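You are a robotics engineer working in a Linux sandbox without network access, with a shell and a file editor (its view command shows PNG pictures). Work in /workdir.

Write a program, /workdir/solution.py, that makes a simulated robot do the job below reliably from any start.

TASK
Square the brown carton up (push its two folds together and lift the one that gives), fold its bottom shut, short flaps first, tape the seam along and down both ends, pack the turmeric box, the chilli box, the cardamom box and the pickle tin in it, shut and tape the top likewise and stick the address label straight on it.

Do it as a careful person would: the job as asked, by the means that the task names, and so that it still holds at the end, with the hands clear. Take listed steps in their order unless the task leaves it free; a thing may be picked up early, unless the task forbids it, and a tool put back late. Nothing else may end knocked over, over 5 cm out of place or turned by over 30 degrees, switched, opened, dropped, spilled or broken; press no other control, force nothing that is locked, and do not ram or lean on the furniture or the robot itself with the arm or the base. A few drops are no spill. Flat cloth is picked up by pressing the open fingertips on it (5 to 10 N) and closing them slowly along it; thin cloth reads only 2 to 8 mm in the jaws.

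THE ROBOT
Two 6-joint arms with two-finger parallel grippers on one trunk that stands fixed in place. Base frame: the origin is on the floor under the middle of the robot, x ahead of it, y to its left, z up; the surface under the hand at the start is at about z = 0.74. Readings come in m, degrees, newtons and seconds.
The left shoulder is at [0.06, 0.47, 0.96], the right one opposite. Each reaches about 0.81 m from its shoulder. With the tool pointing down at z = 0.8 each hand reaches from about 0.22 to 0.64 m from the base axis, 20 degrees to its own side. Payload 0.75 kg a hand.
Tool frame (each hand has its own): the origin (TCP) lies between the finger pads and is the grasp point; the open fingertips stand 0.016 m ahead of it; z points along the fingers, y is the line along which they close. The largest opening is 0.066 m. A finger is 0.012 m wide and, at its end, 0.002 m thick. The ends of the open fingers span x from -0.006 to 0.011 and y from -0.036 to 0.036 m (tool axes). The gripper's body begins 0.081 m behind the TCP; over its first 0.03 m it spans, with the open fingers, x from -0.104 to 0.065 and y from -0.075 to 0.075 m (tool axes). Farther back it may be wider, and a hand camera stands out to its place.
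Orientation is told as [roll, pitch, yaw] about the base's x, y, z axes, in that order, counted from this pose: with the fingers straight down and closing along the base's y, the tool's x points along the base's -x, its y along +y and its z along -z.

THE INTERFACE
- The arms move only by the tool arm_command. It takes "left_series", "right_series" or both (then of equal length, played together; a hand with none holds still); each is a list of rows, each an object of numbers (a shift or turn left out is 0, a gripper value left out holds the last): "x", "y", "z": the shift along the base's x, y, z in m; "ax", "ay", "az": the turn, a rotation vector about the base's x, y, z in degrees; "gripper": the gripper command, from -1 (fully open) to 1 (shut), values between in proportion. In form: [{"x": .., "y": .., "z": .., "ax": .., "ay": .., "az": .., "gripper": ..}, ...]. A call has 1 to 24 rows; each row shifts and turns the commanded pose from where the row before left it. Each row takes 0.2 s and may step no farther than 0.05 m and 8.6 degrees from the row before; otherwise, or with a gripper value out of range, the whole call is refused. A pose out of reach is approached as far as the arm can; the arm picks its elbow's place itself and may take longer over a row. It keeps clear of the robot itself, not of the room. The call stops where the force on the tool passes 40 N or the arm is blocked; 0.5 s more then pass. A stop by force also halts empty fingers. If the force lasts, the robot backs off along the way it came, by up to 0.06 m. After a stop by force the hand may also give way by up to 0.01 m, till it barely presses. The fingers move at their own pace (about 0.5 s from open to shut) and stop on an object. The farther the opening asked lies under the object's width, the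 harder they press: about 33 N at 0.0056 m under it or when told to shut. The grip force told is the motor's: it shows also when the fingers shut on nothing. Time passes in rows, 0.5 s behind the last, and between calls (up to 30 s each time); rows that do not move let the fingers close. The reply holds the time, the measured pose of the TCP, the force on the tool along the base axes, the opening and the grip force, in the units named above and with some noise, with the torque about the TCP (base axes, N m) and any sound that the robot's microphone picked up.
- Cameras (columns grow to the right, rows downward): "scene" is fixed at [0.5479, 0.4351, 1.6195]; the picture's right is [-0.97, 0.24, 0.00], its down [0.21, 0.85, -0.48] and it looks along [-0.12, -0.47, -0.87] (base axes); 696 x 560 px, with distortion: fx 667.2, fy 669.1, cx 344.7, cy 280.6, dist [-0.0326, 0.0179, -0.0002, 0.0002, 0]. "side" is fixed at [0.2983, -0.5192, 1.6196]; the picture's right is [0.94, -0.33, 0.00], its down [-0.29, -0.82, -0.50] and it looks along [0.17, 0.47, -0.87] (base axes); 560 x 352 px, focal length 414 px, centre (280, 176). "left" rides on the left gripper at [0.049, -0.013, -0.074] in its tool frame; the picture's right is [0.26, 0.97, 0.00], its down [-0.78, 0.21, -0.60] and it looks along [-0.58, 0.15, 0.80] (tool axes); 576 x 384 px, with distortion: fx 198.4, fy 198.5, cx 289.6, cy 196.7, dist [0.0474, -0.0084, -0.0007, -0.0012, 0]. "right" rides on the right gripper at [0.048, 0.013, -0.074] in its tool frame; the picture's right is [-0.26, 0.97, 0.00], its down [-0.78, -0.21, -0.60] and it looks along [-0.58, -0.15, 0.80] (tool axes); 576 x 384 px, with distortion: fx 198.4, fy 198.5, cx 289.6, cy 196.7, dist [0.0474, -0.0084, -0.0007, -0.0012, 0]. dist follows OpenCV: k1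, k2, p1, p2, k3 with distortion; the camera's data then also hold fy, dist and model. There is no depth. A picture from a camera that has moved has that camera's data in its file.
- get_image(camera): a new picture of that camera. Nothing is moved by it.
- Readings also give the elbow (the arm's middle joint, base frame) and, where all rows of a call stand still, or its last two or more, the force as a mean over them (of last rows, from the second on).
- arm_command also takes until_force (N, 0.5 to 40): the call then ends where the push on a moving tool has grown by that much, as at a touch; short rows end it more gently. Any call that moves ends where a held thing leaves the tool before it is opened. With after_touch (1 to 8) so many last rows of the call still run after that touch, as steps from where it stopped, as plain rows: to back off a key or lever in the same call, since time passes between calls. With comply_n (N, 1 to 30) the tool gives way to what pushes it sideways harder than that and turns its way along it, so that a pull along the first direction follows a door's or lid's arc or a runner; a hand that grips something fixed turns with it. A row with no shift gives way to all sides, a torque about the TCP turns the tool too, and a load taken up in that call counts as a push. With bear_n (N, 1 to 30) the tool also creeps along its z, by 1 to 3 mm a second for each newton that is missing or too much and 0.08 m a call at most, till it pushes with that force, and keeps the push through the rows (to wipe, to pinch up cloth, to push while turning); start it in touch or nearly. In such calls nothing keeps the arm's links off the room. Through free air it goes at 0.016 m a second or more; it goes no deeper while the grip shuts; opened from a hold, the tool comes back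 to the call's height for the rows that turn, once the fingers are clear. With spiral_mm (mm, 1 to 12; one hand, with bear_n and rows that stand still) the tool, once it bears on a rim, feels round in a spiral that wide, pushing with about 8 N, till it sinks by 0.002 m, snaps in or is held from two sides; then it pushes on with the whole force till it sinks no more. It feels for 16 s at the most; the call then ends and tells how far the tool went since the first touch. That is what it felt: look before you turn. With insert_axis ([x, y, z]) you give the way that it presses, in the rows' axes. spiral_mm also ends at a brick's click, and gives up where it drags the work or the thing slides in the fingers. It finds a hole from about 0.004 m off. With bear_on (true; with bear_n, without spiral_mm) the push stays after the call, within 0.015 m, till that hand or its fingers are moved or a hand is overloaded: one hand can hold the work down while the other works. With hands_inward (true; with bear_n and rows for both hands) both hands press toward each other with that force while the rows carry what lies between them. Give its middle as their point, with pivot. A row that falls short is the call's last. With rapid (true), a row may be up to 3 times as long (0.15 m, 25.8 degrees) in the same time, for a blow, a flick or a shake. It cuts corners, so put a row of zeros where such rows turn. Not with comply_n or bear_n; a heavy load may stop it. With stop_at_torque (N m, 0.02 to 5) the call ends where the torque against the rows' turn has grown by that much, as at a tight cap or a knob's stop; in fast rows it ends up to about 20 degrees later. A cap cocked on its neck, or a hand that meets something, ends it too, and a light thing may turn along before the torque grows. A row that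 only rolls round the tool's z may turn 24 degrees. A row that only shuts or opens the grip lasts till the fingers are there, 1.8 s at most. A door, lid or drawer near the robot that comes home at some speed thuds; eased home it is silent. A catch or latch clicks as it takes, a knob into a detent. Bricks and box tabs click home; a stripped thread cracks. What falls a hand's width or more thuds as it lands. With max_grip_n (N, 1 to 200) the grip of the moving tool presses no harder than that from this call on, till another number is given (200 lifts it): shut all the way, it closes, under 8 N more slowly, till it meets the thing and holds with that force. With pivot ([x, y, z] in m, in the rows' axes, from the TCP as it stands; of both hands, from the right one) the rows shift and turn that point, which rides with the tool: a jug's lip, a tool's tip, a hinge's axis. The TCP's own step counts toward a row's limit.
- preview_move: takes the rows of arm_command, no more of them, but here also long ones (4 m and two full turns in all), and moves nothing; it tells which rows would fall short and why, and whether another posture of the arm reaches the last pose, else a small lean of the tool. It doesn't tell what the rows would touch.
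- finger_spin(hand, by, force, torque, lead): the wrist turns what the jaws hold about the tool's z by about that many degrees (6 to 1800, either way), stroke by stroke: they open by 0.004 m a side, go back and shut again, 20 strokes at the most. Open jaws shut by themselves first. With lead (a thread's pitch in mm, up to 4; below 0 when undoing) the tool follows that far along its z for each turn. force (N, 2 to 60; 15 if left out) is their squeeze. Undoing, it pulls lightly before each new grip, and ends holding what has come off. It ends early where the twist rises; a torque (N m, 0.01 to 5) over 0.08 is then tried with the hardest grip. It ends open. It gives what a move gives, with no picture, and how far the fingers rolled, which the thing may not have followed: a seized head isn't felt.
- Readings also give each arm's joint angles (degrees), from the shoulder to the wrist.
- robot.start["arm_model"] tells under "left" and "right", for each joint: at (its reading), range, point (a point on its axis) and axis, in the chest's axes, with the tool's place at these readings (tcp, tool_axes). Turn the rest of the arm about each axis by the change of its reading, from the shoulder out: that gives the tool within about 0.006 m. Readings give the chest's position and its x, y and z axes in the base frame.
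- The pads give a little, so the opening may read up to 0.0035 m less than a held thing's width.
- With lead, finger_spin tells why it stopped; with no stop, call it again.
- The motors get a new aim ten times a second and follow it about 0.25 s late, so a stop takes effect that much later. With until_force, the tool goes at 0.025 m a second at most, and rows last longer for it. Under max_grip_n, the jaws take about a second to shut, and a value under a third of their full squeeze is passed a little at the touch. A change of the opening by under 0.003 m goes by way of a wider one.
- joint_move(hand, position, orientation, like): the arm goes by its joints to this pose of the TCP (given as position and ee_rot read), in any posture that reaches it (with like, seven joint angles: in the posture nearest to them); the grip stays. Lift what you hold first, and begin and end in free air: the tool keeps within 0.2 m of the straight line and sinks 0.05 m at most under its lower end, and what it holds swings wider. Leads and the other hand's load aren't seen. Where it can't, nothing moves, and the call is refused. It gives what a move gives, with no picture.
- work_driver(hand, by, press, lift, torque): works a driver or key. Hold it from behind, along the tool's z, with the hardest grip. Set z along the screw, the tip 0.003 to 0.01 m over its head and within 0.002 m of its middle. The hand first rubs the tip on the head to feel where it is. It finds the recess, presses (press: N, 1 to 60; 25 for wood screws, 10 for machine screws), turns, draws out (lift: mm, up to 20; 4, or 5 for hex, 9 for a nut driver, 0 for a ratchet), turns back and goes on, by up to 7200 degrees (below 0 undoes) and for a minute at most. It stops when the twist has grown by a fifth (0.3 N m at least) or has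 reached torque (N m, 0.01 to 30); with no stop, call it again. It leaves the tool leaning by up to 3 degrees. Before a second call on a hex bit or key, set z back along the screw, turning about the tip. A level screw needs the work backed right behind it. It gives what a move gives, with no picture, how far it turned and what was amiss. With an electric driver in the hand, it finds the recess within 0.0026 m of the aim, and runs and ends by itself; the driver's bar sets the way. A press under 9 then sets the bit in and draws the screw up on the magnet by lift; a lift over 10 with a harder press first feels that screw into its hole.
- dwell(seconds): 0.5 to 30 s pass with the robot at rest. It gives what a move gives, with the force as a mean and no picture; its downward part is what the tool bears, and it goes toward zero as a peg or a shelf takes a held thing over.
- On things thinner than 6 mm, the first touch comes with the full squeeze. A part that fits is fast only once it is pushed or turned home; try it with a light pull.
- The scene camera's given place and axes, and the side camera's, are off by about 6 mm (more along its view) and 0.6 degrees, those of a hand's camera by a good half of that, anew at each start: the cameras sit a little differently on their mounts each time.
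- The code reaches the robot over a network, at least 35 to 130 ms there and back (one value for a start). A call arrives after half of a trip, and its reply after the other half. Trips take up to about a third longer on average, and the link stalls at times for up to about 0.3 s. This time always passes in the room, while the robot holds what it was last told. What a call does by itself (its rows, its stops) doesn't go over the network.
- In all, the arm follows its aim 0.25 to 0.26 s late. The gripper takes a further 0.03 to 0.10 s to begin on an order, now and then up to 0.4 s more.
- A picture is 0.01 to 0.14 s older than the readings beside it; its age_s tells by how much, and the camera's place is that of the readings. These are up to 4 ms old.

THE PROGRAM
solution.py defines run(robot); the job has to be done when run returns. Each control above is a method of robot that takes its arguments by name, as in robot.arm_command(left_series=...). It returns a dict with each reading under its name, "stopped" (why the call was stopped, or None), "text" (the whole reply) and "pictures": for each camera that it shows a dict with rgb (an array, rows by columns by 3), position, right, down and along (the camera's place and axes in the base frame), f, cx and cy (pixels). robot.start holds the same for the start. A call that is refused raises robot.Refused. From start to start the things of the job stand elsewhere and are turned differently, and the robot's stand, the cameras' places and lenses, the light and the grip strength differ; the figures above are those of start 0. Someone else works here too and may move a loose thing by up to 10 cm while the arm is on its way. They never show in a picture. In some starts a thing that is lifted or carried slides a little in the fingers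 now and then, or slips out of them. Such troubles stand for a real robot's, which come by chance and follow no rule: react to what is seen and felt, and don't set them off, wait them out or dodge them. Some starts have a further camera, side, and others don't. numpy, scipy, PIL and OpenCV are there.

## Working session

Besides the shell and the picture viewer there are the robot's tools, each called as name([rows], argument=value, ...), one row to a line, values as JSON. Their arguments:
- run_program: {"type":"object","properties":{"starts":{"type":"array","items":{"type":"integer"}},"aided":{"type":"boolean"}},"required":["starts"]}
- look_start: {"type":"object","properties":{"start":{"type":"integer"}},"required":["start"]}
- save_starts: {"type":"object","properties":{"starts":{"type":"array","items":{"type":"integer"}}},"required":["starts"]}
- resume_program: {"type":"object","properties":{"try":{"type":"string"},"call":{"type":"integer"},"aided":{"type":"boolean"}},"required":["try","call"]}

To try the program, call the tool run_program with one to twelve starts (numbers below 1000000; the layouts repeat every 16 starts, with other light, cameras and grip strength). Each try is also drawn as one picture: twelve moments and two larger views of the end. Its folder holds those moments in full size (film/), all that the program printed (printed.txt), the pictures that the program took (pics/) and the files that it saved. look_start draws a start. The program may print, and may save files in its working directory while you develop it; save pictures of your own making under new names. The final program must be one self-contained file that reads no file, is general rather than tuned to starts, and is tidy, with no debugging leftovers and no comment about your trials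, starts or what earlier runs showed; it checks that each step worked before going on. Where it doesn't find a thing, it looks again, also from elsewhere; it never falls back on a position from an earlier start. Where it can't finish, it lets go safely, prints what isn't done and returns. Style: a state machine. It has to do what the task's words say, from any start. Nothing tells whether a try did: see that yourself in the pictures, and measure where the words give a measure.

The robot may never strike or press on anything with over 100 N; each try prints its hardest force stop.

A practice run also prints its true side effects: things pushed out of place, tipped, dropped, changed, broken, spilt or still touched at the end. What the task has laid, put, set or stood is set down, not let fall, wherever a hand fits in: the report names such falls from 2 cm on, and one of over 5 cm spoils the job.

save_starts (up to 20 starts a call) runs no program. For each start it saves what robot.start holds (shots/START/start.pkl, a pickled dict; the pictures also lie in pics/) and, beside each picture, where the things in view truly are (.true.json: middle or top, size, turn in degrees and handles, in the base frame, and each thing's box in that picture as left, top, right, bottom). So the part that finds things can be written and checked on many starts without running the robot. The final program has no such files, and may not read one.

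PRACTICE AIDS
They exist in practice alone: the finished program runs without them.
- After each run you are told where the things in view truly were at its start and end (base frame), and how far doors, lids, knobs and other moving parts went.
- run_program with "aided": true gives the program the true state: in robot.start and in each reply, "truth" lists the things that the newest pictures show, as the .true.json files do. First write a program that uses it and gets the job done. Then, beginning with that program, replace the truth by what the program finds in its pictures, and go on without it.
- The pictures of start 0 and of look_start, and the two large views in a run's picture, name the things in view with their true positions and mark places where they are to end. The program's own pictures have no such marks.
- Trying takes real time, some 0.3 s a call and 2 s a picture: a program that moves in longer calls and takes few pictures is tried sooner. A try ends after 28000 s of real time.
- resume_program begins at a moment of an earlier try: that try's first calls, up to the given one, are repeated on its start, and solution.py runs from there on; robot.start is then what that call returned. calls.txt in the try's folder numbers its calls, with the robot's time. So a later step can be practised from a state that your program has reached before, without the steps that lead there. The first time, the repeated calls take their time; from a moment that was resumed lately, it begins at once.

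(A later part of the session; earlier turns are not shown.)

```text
truly, parts that move: brown carton left bottom flap turns from 90 (shut) to 0 (open) degrees: 0 at the start, 0 to 93.9 on the way, 89.7 at the end; brown carton front bottom flap turns from 90 (shut) to 0 (open) degrees: 0 at the start, -0.8 to 90.3 on the way, 90 at the end; brown carton left wall turns from 90 (shut) to 0 (open) degrees: 2 at the start, 2 to 135 on the way, 87.7 at the end; brown carton back bottom flap turns from 90 (shut) to 0 (open) degrees: 0 at the start, 0 to 90.3 on the way, 90 at the end; brown carton right bottom flap turns from 90 (shut) to 0 (open) degrees: -0 at the start, -0 to 172 on the way, 89.7 at the end; brown carton back wall turns from 90 (shut) to 0 (open) degrees: 178 at the start, 45 to 178 on the way, 92.3 at the end; brown carton left top flap turns from 90 (shut) to 0 (open) degrees: 0 at the start, 0 to 94.3 on the way, 89.9 at the end; brown carton right wall turns from 90 (shut) to 0 (open) degrees: 2 at the start, 2 to 135 on the way, 87.7 at the end
forced away pickle tin left 0.085 0
Trouble in stand: the carton is not in sight.
forced topple -1
No tape on the left end.
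No tape on the left end.
The job is done.

start 54: the program ran to its end; ended at 776 s after 506 calls; force stops 0; side effects: pa carton back bottom is still touched; picture: runs/072_start54/film.png
truly, at the start (base frame, m): brown carton middle [0.46, -0.081, 0.742], turned -83.0 degrees; turmeric box middle [0.381, 0.138, 0.757], turned 131.0 degrees; brown carton inside top [0.415, -0.086, 0.828], turned -83.0 degrees; chilli box middle [0.406, 0.3, 0.757], turned 102.0 degrees; cardamom box middle [0.531, 0.131, 0.755], turned 35.0 degrees; pickle tin middle [0.507, 0.305, 0.761], turned -106.0 degrees; address label middle [0.602, 0.286, 0.815], turned -79.0 degrees; brown carton left bottom flap middle [0.366, -0.057, 0.749], turned to 0.0 degrees (shut 90.0, open 0.0); brown carton front bottom flap middle [0.367, -0.093, 0.742], turned to 0.0 degrees (shut 90.0, open 0.0); brown carton left wall middle [0.455, -0.046, 0.749], turned to 2.0 degrees (shut 90.0, open 0.0); brown carton back bottom flap middle [0.389, -0.261, 0.752], turned to 0.0 degrees (shut 90.0, open 0.0); brown carton left top flap middle [0.544, -0.034, 0.749], turned to 0.0 degrees (shut 90.0, open 0.0); brown carton back wall middle [0.482, -0.249, 0.752], turned to 178.0 degrees (shut 90.0, open 0.0); brown carton front top flap middle [0.553, -0.068, 0.742], turned to 0.0 degrees (shut 90.0, open 0.0); brown carton back top flap middle [0.575, -0.237, 0.752], turned to 0.0 degrees (shut 90.0, open 0.0); label feeder middle [0.628, 0.291, 0.777], turned -79.0 degrees
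truly, at the end (base frame, m): brown carton middle [0.246, -0.239, 0.732], turned -90.0 degrees; turmeric box middle [0.478, -0.152, 0.757], turned 86.0 degrees; chilli box middle [0.406, 0.052, 0.757], turned 55.0 degrees; cardamom box middle [0.548, 0.171, 0.755], turned -32.0 degrees; pickle tin middle [0.507, 0.305, 0.761], turned -106.0 degrees; address label middle [0.602, 0.286, 0.815], turned -79.0 degrees; brown carton back top flap middle [0.309, -0.245, 0.909], turned to 13.8 degrees (shut 90.0, open 0.0); brown carton right top flap middle [0.319, -0.364, 0.834], turned to 0.0 degrees (shut 90.0, open 0.0); brown carton back wall middle [0.216, -0.245, 0.903], turned to 91.9 degrees (shut 90.0, open 0.0); brown carton right wall middle [0.231, -0.364, 0.818], turned to 88.1 degrees (shut 90.0, open 0.0); red tape gun middle [0.48, -0.516, 0.769], turned 8.0 degrees
truly, parts that move: brown carton left bottom flap turns from 90 (shut) to 0 (open) degrees: 0 at the start, 0 to 94.7 on the way, 89.9 at the end; brown carton front bottom flap turns from 90 (shut) to 0 (open) degrees: 0 at the start, -0.2 to 90.3 on the way, 90 at the end; brown carton left wall turns from 90 (shut) to 0 (open) degrees: 2 at the start, 2 to 135 on the way, 88.1 at the end; brown carton back bottom flap turns from 90 (shut) to 0 (open) degrees: 0 at the start, -1 to 90.3 on the way, 89.1 at the end; brown carton left top flap turns from 90 (shut) to 0 (open) degrees: 0 at the start, 0 to 1.4 on the way, 1 at the end; brown carton back wall turns from 90 (shut) to 0 (open) degrees: 178 at the start, 45 to 178 on the way, 91.9 at the end; brown carton front top flap turns from 90 (shut) to 0 (open) degrees: 0 at the start, 0 to 4.6 on the way, 1.1 at the end; brown carton back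 top flap turns from 90 (shut) to 0 (open) degrees: 0 at the start, -0.2 to 21.3 on the way, 13.8 at the end
forced topple -1
Trouble in pack: the carton is not in sight.
Trouble in recover: the carton was not found.
Trouble in recover: the carton was not found.
Trouble in recover: the carton was not found.
Trouble in recover: the carton was not found.
halted

start 55: the program ran to its end; ended at 1131 s after 763 calls; force stops 0; side effects: none; picture: runs/072_start55/film.png
truly, at the start (base frame, m): brown carton middle [0.501, -0.207, 0.742], turned -101.0 degrees; turmeric box middle [0.395, 0.243, 0.757], turned 103.0 degrees; brown carton inside top [0.457, -0.198, 0.828], turned -101.0 degrees; chilli box middle [0.371, 0.132, 0.757], turned 26.0 degrees; cardamom box middle [0.398, 0.026, 0.755], turned -151.0 degrees; pickle tin middle [0.555, -0.014, 0.761], turned -155.0 degrees; address label middle [0.576, 0.165, 0.815], turned -108.0 degrees; brown carton left bottom flap middle [0.42, -0.155, 0.749], turned to 0.0 degrees (shut 90.0, open 0.0); brown carton front bottom flap middle [0.409, -0.188, 0.742], turned to 0.0 degrees (shut 90.0, open 0.0); brown carton left wall middle [0.508, -0.173, 0.749], turned to 2.0 degrees (shut 90.0, open 0.0); brown carton back bottom flap middle [0.375, -0.355, 0.752], turned to 0.0 degrees (shut 90.0, open 0.0); label feeder middle [0.601, 0.157, 0.777], turned -108.0 degrees; brown carton right bottom flap middle [0.372, -0.39, 0.745], turned to -0.0 degrees (shut 90.0, open 0.0); brown carton back wall middle [0.467, -0.374, 0.752], turned to 178.0 degrees (shut 90.0, open 0.0); brown carton left top flap middle [0.596, -0.19, 0.749], turned to 0.0 degrees (shut 90.0, open 0.0); brown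 carton front top flap middle [0.593, -0.226, 0.742], turned to 0.0 degrees (shut 90.0, open 0.0)
truly, at the end (base frame, m): brown carton middle [0.507, -0.101, 0.792], turned -63.0 degrees; address label middle [0.395, -0.157, 0.845], turned -152.0 degrees; brown carton right top flap middle [0.465, -0.212, 0.838], turned to 91.6 degrees (shut 90.0, open 0.0); brown carton back top flap middle [0.392, -0.162, 0.843], turned to 90.1 degrees (shut 90.0, open 0.0)
truly, parts that move: brown carton left bottom flap turns from 90 (shut) to 0 (open) degrees: 0 at the start, 0 to 94.9 on the way, 89.7 at the end; brown carton front bottom flap turns from 90 (shut) to 0 (open) degrees: 0 at the start, -0.6 to 90.3 on the way, 90 at the end; brown carton left wall turns from 90 (shut) to 0 (open) degrees: 2 at the start, 2 to 135 on the way, 88.9 at the end; brown carton back bottom flap turns from 90 (shut) to 0 (open) degrees: 0 at the start, -0.4 to 90.3 on the way, 90 at the end; brown carton right bottom flap turns from 90 (shut) to 0 (open) degrees: -0 at the start, -0 to 172 on the way, 89.7 at the end; brown carton back wall turns from 90 (shut) to 0 (open) degrees: 178 at the start, 45 to 178 on the way, 91.1 at the end; brown carton left top flap turns from 90 (shut) to 0 (open) degrees: 0 at the start, 0 to 94.6 on the way, 90 at the end; brown carton front top flap turns from 90 (shut) to 0 (open) degrees: 0 at the start, -0.3 to 90.3 on the way, 90.2 at the end
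forced away pickle tin right 0.085 0
Trouble in make_room: the pickle tin is not in sight.
The job is done.

start 57: the program ran to its end; ended at 1026 s after 725 calls; force stops 0; side effects: none; picture: runs/072_start57/film.png
truly, at the start (base frame, m): brown carton middle [0.477, -0.238, 0.742], turned -88.0 degrees; turmeric box middle [0.329, 0.003, 0.757], turned -82.0 degrees; brown carton inside top [0.433, -0.24, 0.828], turned -88.0 degrees; chilli box middle [0.366, 0.199, 0.757], turned -50.0 degrees; cardamom box middle [0.461, -0.011, 0.755], turned -56.0 degrees; pickle tin middle [0.49, 0.088, 0.761], turned -40.0 degrees; address label middle [0.581, -0.006, 0.815], turned -93.0 degrees; brown carton left bottom flap middle [0.386, -0.206, 0.749], turned to 0.0 degrees (shut 90.0, open 0.0); brown carton front bottom flap middle [0.384, -0.242, 0.742], turned to 0.0 degrees (shut 90.0, open 0.0); brown carton left wall middle [0.476, -0.203, 0.749], turned to 2.0 degrees (shut 90.0, open 0.0); brown carton back bottom flap middle [0.389, -0.411, 0.752], turned to 0.0 degrees (shut 90.0, open 0.0); brown carton back wall middle [0.483, -0.408, 0.752], turned to 178.0 degrees (shut 90.0, open 0.0); brown carton right bottom flap middle [0.395, -0.446, 0.745], turned to -0.0 degrees (shut 90.0, open 0.0); brown carton left top flap middle [0.566, -0.2, 0.749], turned to 0.0 degrees (shut 90.0, open 0.0); brown carton right wall middle [0.484, -0.443, 0.745], turned to 2.0 degrees (shut 90.0, open 0.0); brown carton front top flap middle [0.571, -0.235, 0.742], turned to 0.0 degrees (shut 90.0, open 0.0)
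truly, at the end (base frame, m): brown carton middle [0.504, -0.106, 0.792], turned -62.0 degrees; address label middle [0.385, -0.152, 0.845], turned -155.0 degrees; brown carton right top flap middle [0.464, -0.215, 0.838], turned to 91.0 degrees (shut 90.0, open 0.0); brown carton back top flap middle [0.388, -0.165, 0.843], turned to 90.2 degrees (shut 90.0, open 0.0)
truly, parts that move: brown carton left bottom flap turns from 90 (shut) to 0 (open) degrees: 0 at the start, 0 to 94.3 on the way, 89.7 at the end; brown carton front bottom flap turns from 90 (shut) to 0 (open) degrees: 0 at the start, -0.5 to 90.3 on the way, 90 at the end; brown carton left wall turns from 90 (shut) to 0 (open) degrees: 2 at the start, 2 to 135 on the way, 90.7 at the end; brown carton back bottom flap turns from 90 (shut) to 0 (open) degrees: 0 at the start, -0.2 to 90.3 on the way, 90 at the end; brown carton back wall turns from 90 (shut) to 0 (open) degrees: 178 at the start, 45 to 178 on the way, 89.3 at the end; brown carton right bottom flap turns from 90 (shut) to 0 (open) degrees: -0 at the start, -0 to 172 on the way, 89.7 at the end; brown carton left top flap turns from 90 (shut) to 0 (open) degrees: 0 at the start, 0 to 94.1 on the way, 90 at the end; brown carton right wall turns from 90 (shut) to 0 (open) degrees: 2 at the start, 2 to 135 on the way, 90.7 at the end
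forced topple -1
The job is done.

start 59: the program ran to its end; ended at 721 s after 443 calls; force stops 1, the hardest at 40 N; side effects: pa turmeric is still touched; picture: runs/072_start59/film.png
truly, at the start (base frame, m): brown carton middle [0.446, -0.085, 0.742], turned -90.0 degrees; turmeric box middle [0.285, 0.101, 0.757], turned -86.0 degrees; brown carton inside top [0.401, -0.085, 0.828], turned -90.0 degrees; chilli box middle [0.465, 0.156, 0.757], turned -125.0 degrees; cardamom box middle [0.471, 0.298, 0.755], turned 8.0 degrees; pickle tin middle [0.367, 0.317, 0.761], turned -64.0 degrees; address label middle [0.566, 0.165, 0.815], turned -90.0 degrees; brown carton left bottom flap middle [0.356, -0.05, 0.749], turned to 0.0 degrees (shut 90.0, open 0.0); brown carton front bottom flap middle [0.352, -0.085, 0.742], turned to 0.0 degrees (shut 90.0, open 0.0); brown carton left wall middle [0.446, -0.05, 0.749], turned to 2.0 degrees (shut 90.0, open 0.0); brown carton back bottom flap middle [0.352, -0.255, 0.752], turned to 0.0 degrees (shut 90.0, open 0.0); brown carton back wall middle [0.446, -0.255, 0.752], turned to 178.0 degrees (shut 90.0, open 0.0); label feeder middle [0.592, 0.165, 0.777], turned -90.0 degrees; brown carton right bottom flap middle [0.356, -0.29, 0.745], turned to -0.0 degrees (shut 90.0, open 0.0); brown carton left top flap middle [0.536, -0.05, 0.749], turned to 0.0 degrees (shut 90.0, open 0.0); brown carton front top flap middle [0.54, -0.085, 0.742], turned to 0.0 degrees (shut 90.0, open 0.0)
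truly, at the end (base frame, m): brown carton middle [0.496, -0.21, 0.915], turned -91.0 degrees; turmeric box middle [0.489, -0.161, 0.942], turned -90.0 degrees; chilli box middle [0.459, 0.156, 0.757], turned -127.0 degrees; cardamom box middle [0.471, 0.298, 0.755], turned 8.0 degrees; pickle tin middle [0.367, 0.317, 0.761], turned -64.0 degrees; address label middle [0.566, 0.165, 0.815], turned -90.0 degrees; brown carton front top flap middle [0.402, -0.209, 0.915], turned to 0.1 degrees (shut 90.0, open 0.0); brown carton front bottom flap middle [0.547, -0.21, 0.872], turned to 90.2 degrees (shut 90.0, open 0.0); brown carton left wall middle [0.498, -0.089, 0.828], turned to 89.3 degrees (shut 90.0, open 0.0); brown carton left top flap middle [0.408, -0.089, 0.828], turned to 1.5 degrees (shut 90.0, open 0.0); brown carton back bottom flap middle [0.547, -0.212, 0.785], turned to 90.2 degrees (shut 90.0, open 0.0); brown carton right wall middle [0.495, -0.333, 0.828], turned to 89.3 degrees (shut 90.0, open 0.0); brown carton back wall middle [0.496, -0.212, 0.742], turned to 90.7 degrees (shut 90.0, open 0.0); brown carton right top flap middle [0.405, -0.332, 0.829], turned to -0.0 degrees (shut 90.0, open 0.0); brown carton back top flap middle [0.402, -0.211, 0.742], turned to 0.8 degrees (shut 90.0, open 0.0); carton leaflet middle [0.795, -0.17, 0.873], turned -90.0 degrees
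truly, parts that move: brown carton left bottom flap turns from 90 (shut) to 0 (open) degrees: 0 at the start, 0 to 94.6 on the way, 89.9 at the end; brown carton front bottom flap turns from 90 (shut) to 0 (open) degrees: 0 at the start, -0.3 to 90.3 on the way, 90.2 at the end; brown carton left wall turns from 90 (shut) to 0 (open) degrees: 2 at the start, 2 to 135 on the way, 89.3 at the end; brown carton back bottom flap turns from 90 (shut) to 0 (open) degrees: 0 at the start, -0.2 to 90.3 on the way, 90.2 at the end; brown carton back wall turns from 90 (shut) to 0 (open) degrees: 178 at the start, 45 to 178 on the way, 90.7 at the end; brown carton right bottom flap turns from 90 (shut) to 0 (open) degrees: -0 at the start, -0 to 172 on the way, 89.9 at the end; brown carton left top flap turns from 90 (shut) to 0 (open) degrees: 0 at the start, 0 to 2.6 on the way, 1.5 at the end; brown carton front top flap turns from 90 (shut) to 0 (open) degrees: 0 at the start, -0.3 to 1.4 on the way, 0.1 at the end
forced topple 1
Trouble in check_turn: the carton is not in sight.
Trouble in check_turn: the carton is not in sight.
Trouble in check_turn: the carton is not in sight.
Trouble in check_turn: the carton is not in sight.
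Trouble in pack: a move was stopped.
halted

start 61: the program ran to its end; ended at 1151 s after 759 calls; force stops 0; side effects: none; picture: runs/072_start61/film.png
truly, at the start (base frame, m): turmeric box middle [0.346, 0.12, 0.757], turned 4.0 degrees; brown carton inside top [0.418, -0.131, 0.828], turned -91.0 degrees; chilli box middle [0.375, 0.249, 0.757], turned 23.0 degrees; cardamom box middle [0.474, 0.049, 0.755], turned -159.0 degrees; pickle tin middle [0.548, 0.3, 0.761], turned 117.0 degrees; address label middle [0.582, 0.139, 0.815], turned -82.0 degrees; brown carton left bottom flap middle [0.373, -0.095, 0.749], turned to 0.0 degrees (shut 90.0, open 0.0); brown carton front bottom flap middle [0.368, -0.13, 0.742], turned to 0.0 degrees (shut 90.0, open 0.0); brown carton left wall middle [0.463, -0.096, 0.749], turned to 2.0 degrees (shut 90.0, open 0.0); brown carton back bottom flap middle [0.366, -0.3, 0.752], turned to 0.0 degrees (shut 90.0, open 0.0); brown carton back wall middle [0.46, -0.301, 0.752], turned to 178.0 degrees (shut 90.0, open 0.0); brown carton right bottom flap middle [0.369, -0.335, 0.745], turned to -0.0 degrees (shut 90.0, open 0.0); brown carton left top flap middle [0.553, -0.097, 0.749], turned to 0.0 degrees (shut 90.0, open 0.0); brown carton front top flap middle [0.556, -0.132, 0.742], turned to 0.0 degrees (shut 90.0, open 0.0); brown carton right wall middle [0.459, -0.336, 0.745], turned to 2.0 degrees (shut 90.0, open 0.0); brown carton back top flap middle [0.554, -0.302, 0.752], turned to 0.0 degrees (shut 90.0, open 0.0)
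truly, at the end (base frame, m): brown carton middle [0.51, -0.103, 0.792], turned -65.0 degrees; address label middle [0.397, -0.158, 0.845], turned -155.0 degrees; brown carton right top flap middle [0.465, -0.214, 0.838], turned to 91.6 degrees (shut 90.0, open 0.0); brown carton back top flap middle [0.395, -0.164, 0.843], turned to 90.3 degrees (shut 90.0, open 0.0)
truly, parts that move: brown carton left bottom flap turns from 90 (shut) to 0 (open) degrees: 0 at the start, 0 to 94.8 on the way, 89.7 at the end; brown carton front bottom flap turns from 90 (shut) to 0 (open) degrees: 0 at the start, -0.7 to 90.3 on the way, 90 at the end; brown carton left wall turns from 90 (shut) to 0 (open) degrees: 2 at the start, 2 to 135 on the way, 88 at the end; brown carton back bottom flap turns from 90 (shut) to 0 (open) degrees: 0 at the start, -1 to 90.3 on the way, 90 at the end; brown carton back wall turns from 90 (shut) to 0 (open) degrees: 178 at the start, 45 to 178 on the way, 92 at the end; brown carton right bottom flap turns from 90 (shut) to 0 (open) degrees: -0 at the start, -0 to 172 on the way, 89.7 at the end; brown carton left top flap turns from 90 (shut) to 0 (open) degrees: 0 at the start, -0.8 to 94.8 on the way, 90 at the end; brown carton front top flap turns from 90 (shut) to 0 (open) degrees: 0 at the start, -1.5 to 90.3 on the way, 90.2 at the end
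forced away pickle tin left 0.085 0
Trouble in make_room: the pickle tin is not in sight.
forced topple -1
The job is done.
```

```bash
cd /workdir; awk '/== square_up/{f=1} f' runs/072_start51/log.txt | head -48 | cut -c1-190; grep "squaring_site" runs/072_start51/log.txt | head -8
```

```text
== square_up call 99 t 150.2 cpu 16
   a 102 open_flat:1543 l (428 86 781) e(0 0 0) [39 40 84 22 49 -63] 5.8s
   a 104 open_flat:1543 r (418 -356 780) e(1 -1 -1) [7 23 119 32 41 -109] 3.8s
  see 108 carton moved 0.8 Flat (432 -169) yaw -1.5 sup 0.76 n 436 doubt (3 4) cpu 0.1  | true (431 -48 742) y-91.0 t0
   m 109 open_flat:1544 | l (430 80 743) e(2 5 1) F[-7 11 6] w49.8 q5=46 T-0.06 | r (416 -356 744) e(-1 -1 0) F[-1 -2 2] w49.8 q5=36 T0.04
   m 110 open_flat:1545 | r (424 -336 744) e(5 -19 -3) F[-6 -12 3] w50.3 q5=34 T-0.23
   m 111 open_flat:1547 | l (439 81 756) e(11 13 -2) F[-1 8 9] w50.2 q5=43 T0.75 | r (429 -332 792) e(10 -35 -4) F[-2 -19 -5] w50.2 q5=41 T-0.48
   m 112 open_flat:1549 | l (438 77 761) e(10 11 2) F[-2 8 13] w50.6 q5=46 T1.04 | r (431 -332 812) e(12 -42 -3) F[5 -21 -2] w50.3 q5=43 T-0.66
   m 113 open_flat:1549 | l (439 77 762) e(12 14 4) F[-20 23 22] w50.6 q5=47 T1.05 | r (433 -335 807) e(13 -52 -9) F[-11 -31 5] w50.3 q5=43 T-0.71
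  !! arm_command 114 172.6 stopped in row 2 (left hand): the force on the tool passed its limit at 48 N (the readings are from after the stop); the commanded pose is now the mea | 
   m 114 open_flat:1549 | l (438 76 763) e(0 0 0) F[-3 1 3] w49.8 q5=47 T0.54 | r (433 -337 807) e(0 0 0) F[1 0 -1] w50.0 q5=43 T-0.02
  XX Trouble('a move was stopped') ['square_up:2136', 'open_flat:1549', 'move:426']
== recover call 114 t 172.6 cpu 16
   m 116 let_go:2275 | r (433 -338 806) e(0 -1 0) F[0 -1 -1] w65.9 q5=43 T-0.12
   m 117 retreat:434 | r (430 -361 876) e(0 2 4) F[0 0 -4] w65.9 q5=54 T-0.06
   m 118 let_go:2275 | l (439 75 763) e(1 0 0) F[2 -1 -1] w65.8 q5=47 T-0.03
   m 119 retreat:434 | l (439 134 809) e(1 0 7) F[6 -3 -5] w65.8 q5=51 T0.00
== judge_opening call 140 t 202.9 cpu 29
== make_room call 140 t 202.9 cpu 29
  squaring_site 140 ('Flat (443 -166) yaw -0.5', []) cpu 0.0
== square_up call 140 t 202.9 cpu 29
   a 142 open_flat:1543 l (436 89 780) e(0 0 0) [38 40 83 22 49 -63] 16.9s
   a 145 open_flat:1543 r (432 -350 782) e(1 2 1) [7 24 115 31 42 -107] 5.1s
  see 149 carton moved 0.6 Flat (443 -166) yaw -0.5 sup 0.72 n 407 doubt (3 4) cpu 0.9  | true (440 -45 742) y-90.0 t0
   m 150 open_flat:1544 | l (441 86 743) e(6 8 1) F[-7 8 3] w50.2 q5=45 T0.10 | r (428 -352 744) e(-3 0 -1) F[-7 -2 9] w49.6 q5=38 T0.03
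   m 151 open_flat:1545 | r (433 -330 744) e(2 -16 -3) F[-11 -10 10] w49.3 q5=37 T-0.18
   m 152 open_flat:1547 | l (445 80 762) e(10 10 4) F[-7 10 16] w50.1 q5=44 T1.31 | r (442 -327 794) e(10 -33 -2) F[-1 -15 -3] w50.2 q5=42 T-0.37
   m 153 open_flat:1549 | l (446 77 767) e(11 8 8) F[-2 8 16] w50.5 q5=46 T1.46 | r (441 -319 816) e(10 -32 0) F[5 -14 3] w50.5 q5=45 T-0.39
   m 155 bend_square:1567 | l (442 79 940) e(7 2 0) F[1 1 -5] w50.0 q5=51 T0.08 | r (441 -97 906) e(7 -9 -10) F[-6 -8 1] w50.0 q5=61 T-0.18
  !! arm_command 156 250.6 stopped in row 20 (left hand): the force on the tool passed its limit at 40 N (the readings are from after the stop); the commanded pose is now the me | 
   m 156 bend_square:1568 | l (441 78 763) e(0 0 0) F[-5 3 4] w50.0 q5=46 T0.17 | r (436 -177 906) e(0 0 0) F[-8 -6 0] w50.0 q5=66 T-0.12
  XX Trouble('a move was stopped') ['square_up:2140', 'bend_square:1568', 'move_both:1299', 'move:426']
== recover call 156 t 250.6 cpu 30
   m 158 let_go:2275 | r (436 -178 905) e(0 -1 -1) F[-6 -5 0] w65.9 q5=66 T-0.07
   m 159 retreat:434 | r (436 -181 968) e(0 7 -6) F[1 0 -4] w65.9 q5=78 T-0.08
   m 160 let_go:2275 | l (443 77 765) e(2 -1 2) F[2 -1 -1] w66.0 q5=46 T-0.01
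   m 161 retreat:434 | l (440 132 810) e(0 -3 6) F[6 -3 -5] w66.0 q5=50 T0.04
== judge_opening call 182 t 280.2 cpu 44
== stand call 182 t 280.2 cpu 44
   a 186 carry_carton:1583 l (451 104 860) e(1 0 1) [20 48 101 -70 -78 -60] 20.7s
   a 188 carry_carton:1583 r (447 -277 869) e(2 0 1) [-2 44 110 85 91 -62] 6.0s
  see 192 carton moved 1.5 Tube (446 -164) yaw -0.7 corner 60.4 sup 0.72 n 316 doubt (5 8) cpu 0.8  | true (445 -44 742) y-90.0 t0 lw=60
   a 194 carry_carton:1583 l (448 104 859) e(-2 -1 0) [20 48 102 -70 -78 -60] 2.8s
   a 196 carry_carton:1583 r (445 -277 869) e(0 0 0) [-2 44 110 85 91 -62] 1.6s
   m 197 carry_carton:1584 | l (452 83 854) e(3 3 -5) F[-3 10 2] w60.2 q5=-75 T0.05 | r (446 -170 862) e(0 -2 -7) F[-4 -9 4] w60.1 q5=83 T0.01
   m 199 carry_carton:1585 | l (382 -66 905) e(2 0 -3) F[6 -6 -5] w60.2 q5=-27 T0.02 | r (492 -267 901) e(-9 16 -6) F[-10 -2 3] w60.1 q5=105 T-0.04
   m 200 carry_carton:1587 | l (372 -45 871) e(1 3 -6) F[4 -6 -5] w60.2 q5=-34 T-0.04 | r (508 -293 875) e(-2 8 -2) F[-11 3 7] w60.1 q5=106 T-0.15
   m 201 carry_carton:1588 | l (360 -21 881) e(3 2 -4) F[3 -6 -5] w60.2 q5=-37 T-0.01 | r (522 -329 878) e(-1 -2 -8) F[-12 0 3] w60.1 q5=110 T-0.13
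  squaring_site 54 ('Flat (433 -169) yaw -0.1', ['turmeric box', 'cardamom box']) cpu 0.5
  squaring_site 68 ('Flat (433 -169) yaw -0.1', ['turmeric box']) cpu 0.4
  squaring_site 85 ('Flat (433 -169) yaw -0.1', []) cpu 0.2
  squaring_site 99 ('Flat (432 -170) yaw -1.5', []) cpu 0.0
  squaring_site 140 ('Flat (443 -166) yaw -0.5', []) cpu 0.0
```

```bash
cd /workdir; ls; wc -l src/*.py; ls runs | tail -15
```

```text
__pycache__
bak
dev
pics
runs
shots
solution.py
src
start0
v
   143 src/10_geometry.py
   408 src/20_arms.py
   302 src/30_things.py
   306 src/40_sight.py
   159 src/50_bench.py
   781 src/60_job.py
   220 src/70_states.py
  2319 total
069_start33
070_start33
071_start33
072_start47
072_start48
072_start49
072_start50
072_start51
072_start52
072_start53
072_start54
072_start55
072_start57
072_start59
072_start61
```

```bash
cd /workdir; cat src/70_states.py
```

```text
# ---------------------------------------------------------------- the states

class Job(GoodsWork, CartonWork, TapeWork, LabelWork):
    """The state machine: each state does one step, checks it and gives the next state."""
    STEPS = ("square the carton", "shut and tape the bottom", "pack the goods", "shut and tape the top",
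             "stick the label on straight")

    def __init__(self, robot):
        super().__init__(robot)
        self.done = 0  # of the steps
        self.grip = self.gun_home = self.jaws = None
        self.tape_push, self.snapped = self.PUSH, False
        self.stuck = set()  # goods for which no other place was found

    def find_things(self):
        self.survey()
        return self.make_room

    def make_room(self):
        if self.draw_near():
            return self.make_room
        site, in_the_way = self.squaring_site()
        movable = [good for good in in_the_way if good.name not in self.stuck]
        if movable:
            if not self.park(movable, self.goods_keep_out(site)):
                self.stuck.update(good.name for good in movable)
        elif site is not self.carton:
            self.body.rest(self.left)
            self.drag("carton", self.right, site.foot - self.carton.foot)
        else:
            return self.square_up
        return self.make_room

    def square_up(self):
        corner = self.carton.corner
        if corner < 9:
            self.open_flat()
        else:
            self.reach_both(lambda arm: [[self.at_folds(self.carton.corner, 0.018, gap)[arm is self.right]
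                                          for gap in (0.03, 0)]])
        self.bend_square(40 if corner < 9 else corner)
        return self.judge_opening

    def judge_opening(self):
        c = self.carton
        if c.corner < 9:
            self.things["carton"] = Flat(c.x, c.y, c.yaw, c.table)
            return self.make_room
        return self.stand if c.corner > 54 else self.square_up

    def stand(self):
        self.stand_up(self.work_place)
        return self.place_carton

    def place_carton(self):
        c, place = self.carton, self.work_place
        self.done = max(self.done, 1)
        square = c.upright or c.flaps[1] > 80 or abs(c.corner - 90.5) < 3
        if square and norm(c.foot - place.foot) < 0.016 and abs(c.yaw - place.yaw) < 5:
            return self.shut
        self.shift_carton(place)
        return self.place_carton

    def shut(self):
        long_flaps = self.carton.flaps[2:]
        if long_flaps.max() < 20:
            self.fold_short_flaps()
        if long_flaps.min() < 45:
            self.fold_long_flaps()
        else:
            self.press_long_flaps()
        self.hold_long_flaps()
        return self.tape

    def tape(self):
        self.take_gun()
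        self.see_gun_in_hand()
        droop = np.degrees(np.arcsin(self.jaws.axes[2, 0]))
        if abs(droop) > 16:
            print("The tape gun has turned in the jaws.")
            self.put_gun_back(droop)
            return self.tape
        self.snapped = self.draw_tape(self.tape_push)
        self.put_gun_back()
        return self.check_tape

    def fetch_gun(self):
        if self.things["gun"].roll % 180:
            self.tip_fallen_gun()
        else:
            self.pick_up_fallen_gun()
        return self.recover

    def check_tape(self):
        self.bring_back(self.work_place)
        gaps = self.tape_gaps()
        if gaps or self.snapped:
            print("No tape on %s." % " and ".join(gaps) if gaps else "The tape is not in one piece.")
            self.tape_push = self.HARDER
            return self.place_carton
        self.done += 1
        return self.label if self.carton.upright else self.turn

    def turn(self):
        self.bring_back(self.work_place)
        self.turn_over()
        return self.check_turn

    def check_turn(self):
        c, side = self.carton, self.taped_side()
        c.upright, c.flaps = not side, np.full(4, 90.0 if side else 0.0)
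        if side == 180:
            return self.turn
        if side:
            self.stand_up(self.packing_place, side // 90)
            return self.check_turn
        return self.pack

    def pack(self):
        """The two large boxes go to the left end, the other two goods to the middle."""
        for good in self.goods:
            if good.fallen and self.carton.patch()[1].distance(good.foot + UP * 0.02) < 0:
                del self.things[good.name]
        goods, count = sorted(self.goods, key=lambda good: good.y), len(GOODS) - len(self.goods)
        if not goods:
            self.done = 3
            return self.place_carton
        if self.bring_back(self.packing_place):
            return self.pack
        due = [good for good in goods if good.size.max() > 0.08 and count < 2] or goods
        hold, along = (Hold(28, behind=0.015), 0.057) if count < 2 else (Hold(10), -0.012)
        turned = next(filter(None, (self.packing_grip(good, hold) for good in due)), None)
        if turned:
            self.body.rest(self.left)
            if self.lift_good(self.right, turned, hold):
                self.put_inside(along, (-1) ** count)
        elif not self.hand_over(due, hold) and not self.draw_near():
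            keep_out = np.array([(self.carton.x - 0.03, 0.03, self.table.height, 0.05)]), due[0].boxes()
            if not self.park([good for good in goods if good is not due[0] and self.in_the_way(good, keep_out, 0.028)],
                             keep_out):
                raise Trouble("the %s cannot be taken" % due[0].name)
        return self.pack

    def label(self):
        if not self.left.held:
            self.bring_back(self.work_place)
            self.take_label()
        askew = self.stick_label(self.grip)
        if askew is not None and askew < 8:
            self.done = 5
        self.body.rest(self.right)
        return None

    def let_go(self, keep=()):
        """Put down what the hands hold, and take them clear."""
        body = self.body
        body.take(body.robot.dwell(seconds=0.5))
        for arm in self.arms if self.right.held else self.arms[::-1]:
            held = arm.held
            x, y, _ = arm.hand.place
            if isinstance(held, Good) and arm.width < 0.012:
                self.things[held.name] = replace(held, x=x, y=y, fallen=True)
            elif isinstance(held, FallenGun) or isinstance(held, Gun) and arm.width < 0.012:
                self.things["gun"] = FallenGun(x, y, 0, held.table)
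            elif isinstance(held, Gun):
                away = unit((arm.now.place - self.carton.foot) * vec(1, 1, 0)) * 0.03
                body.rest(self.left)
                body.retreat(arm, [arm.by(away), arm.by(away + UP * 0.1)], [arm.by(UP * 0.1)])
                self.put_gun_back()
            elif isinstance(held, Good):
                body.retreat(arm, [arm.by(UP * 0.2)], [arm.by(UP * 0.1)])
                self.put_down(arm, held)
            if held not in keep:
                arm.hold(None)
                arm.point = FINGERTIP
                body.move_one(arm, Goal(arm.goal.place, None, min(arm.width + 0.02, WIDE)), may_stop=True)
            if np.abs(arm.aim - body.REST).max() > 10:
                body.retreat(arm, [arm.back(0.07)], [arm.back(0.03)])
        body.rest(*self.arms)

    def recover(self):
        """Come clear, see how things stand, and go on from there."""
        self.let_go(keep=("label",))
        if not self.things:
            return self.find_things
        lost, c = self.look_round(), self.carton
        if "carton" in lost:
            raise Trouble("the carton was not found")
        gun, home = self.things["gun"], self.gun_home
        if isinstance(gun, FallenGun) and "gun" not in lost:
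            if gun.roll or norm(gun.foot - home.foot) > 0.03 or abs(wrap(gun.yaw - home.yaw)) > 12:
                return self.fetch_gun
            self.things["gun"] = Gun(gun.x, gun.y, wrap(gun.yaw), gun.table)
        if isinstance(c, Flat):
            return self.judge_opening
        if self.done == 2:
            return self.pack if len(self.goods) < len(GOODS) else self.check_turn
        if self.done == 4:
            return self.label
        return self.check_tape if c.taped else self.place_carton


def run(robot):
    job, visits = Job(robot), Counter()
    state = job.find_things
    while state:
        visits[state, job.done] += 1
        if visits[state, job.done] > (20 if state in (job.make_room, job.pack) else 10):
            break
        try:
            state = state()
        except (Trouble, robot.Refused) as trouble:
            print("Trouble in %s: %s." % (state.__name__, trouble))
            state = job.recover
    if state:
        try:
            job.let_go()
        except (Trouble, robot.Refused) as trouble:
            print("The hands are not clear: %s." % trouble)
    print("Not done: %s." % "; ".join(job.STEPS[job.done:]) if job.done < len(job.STEPS) else "The job is done.")
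```

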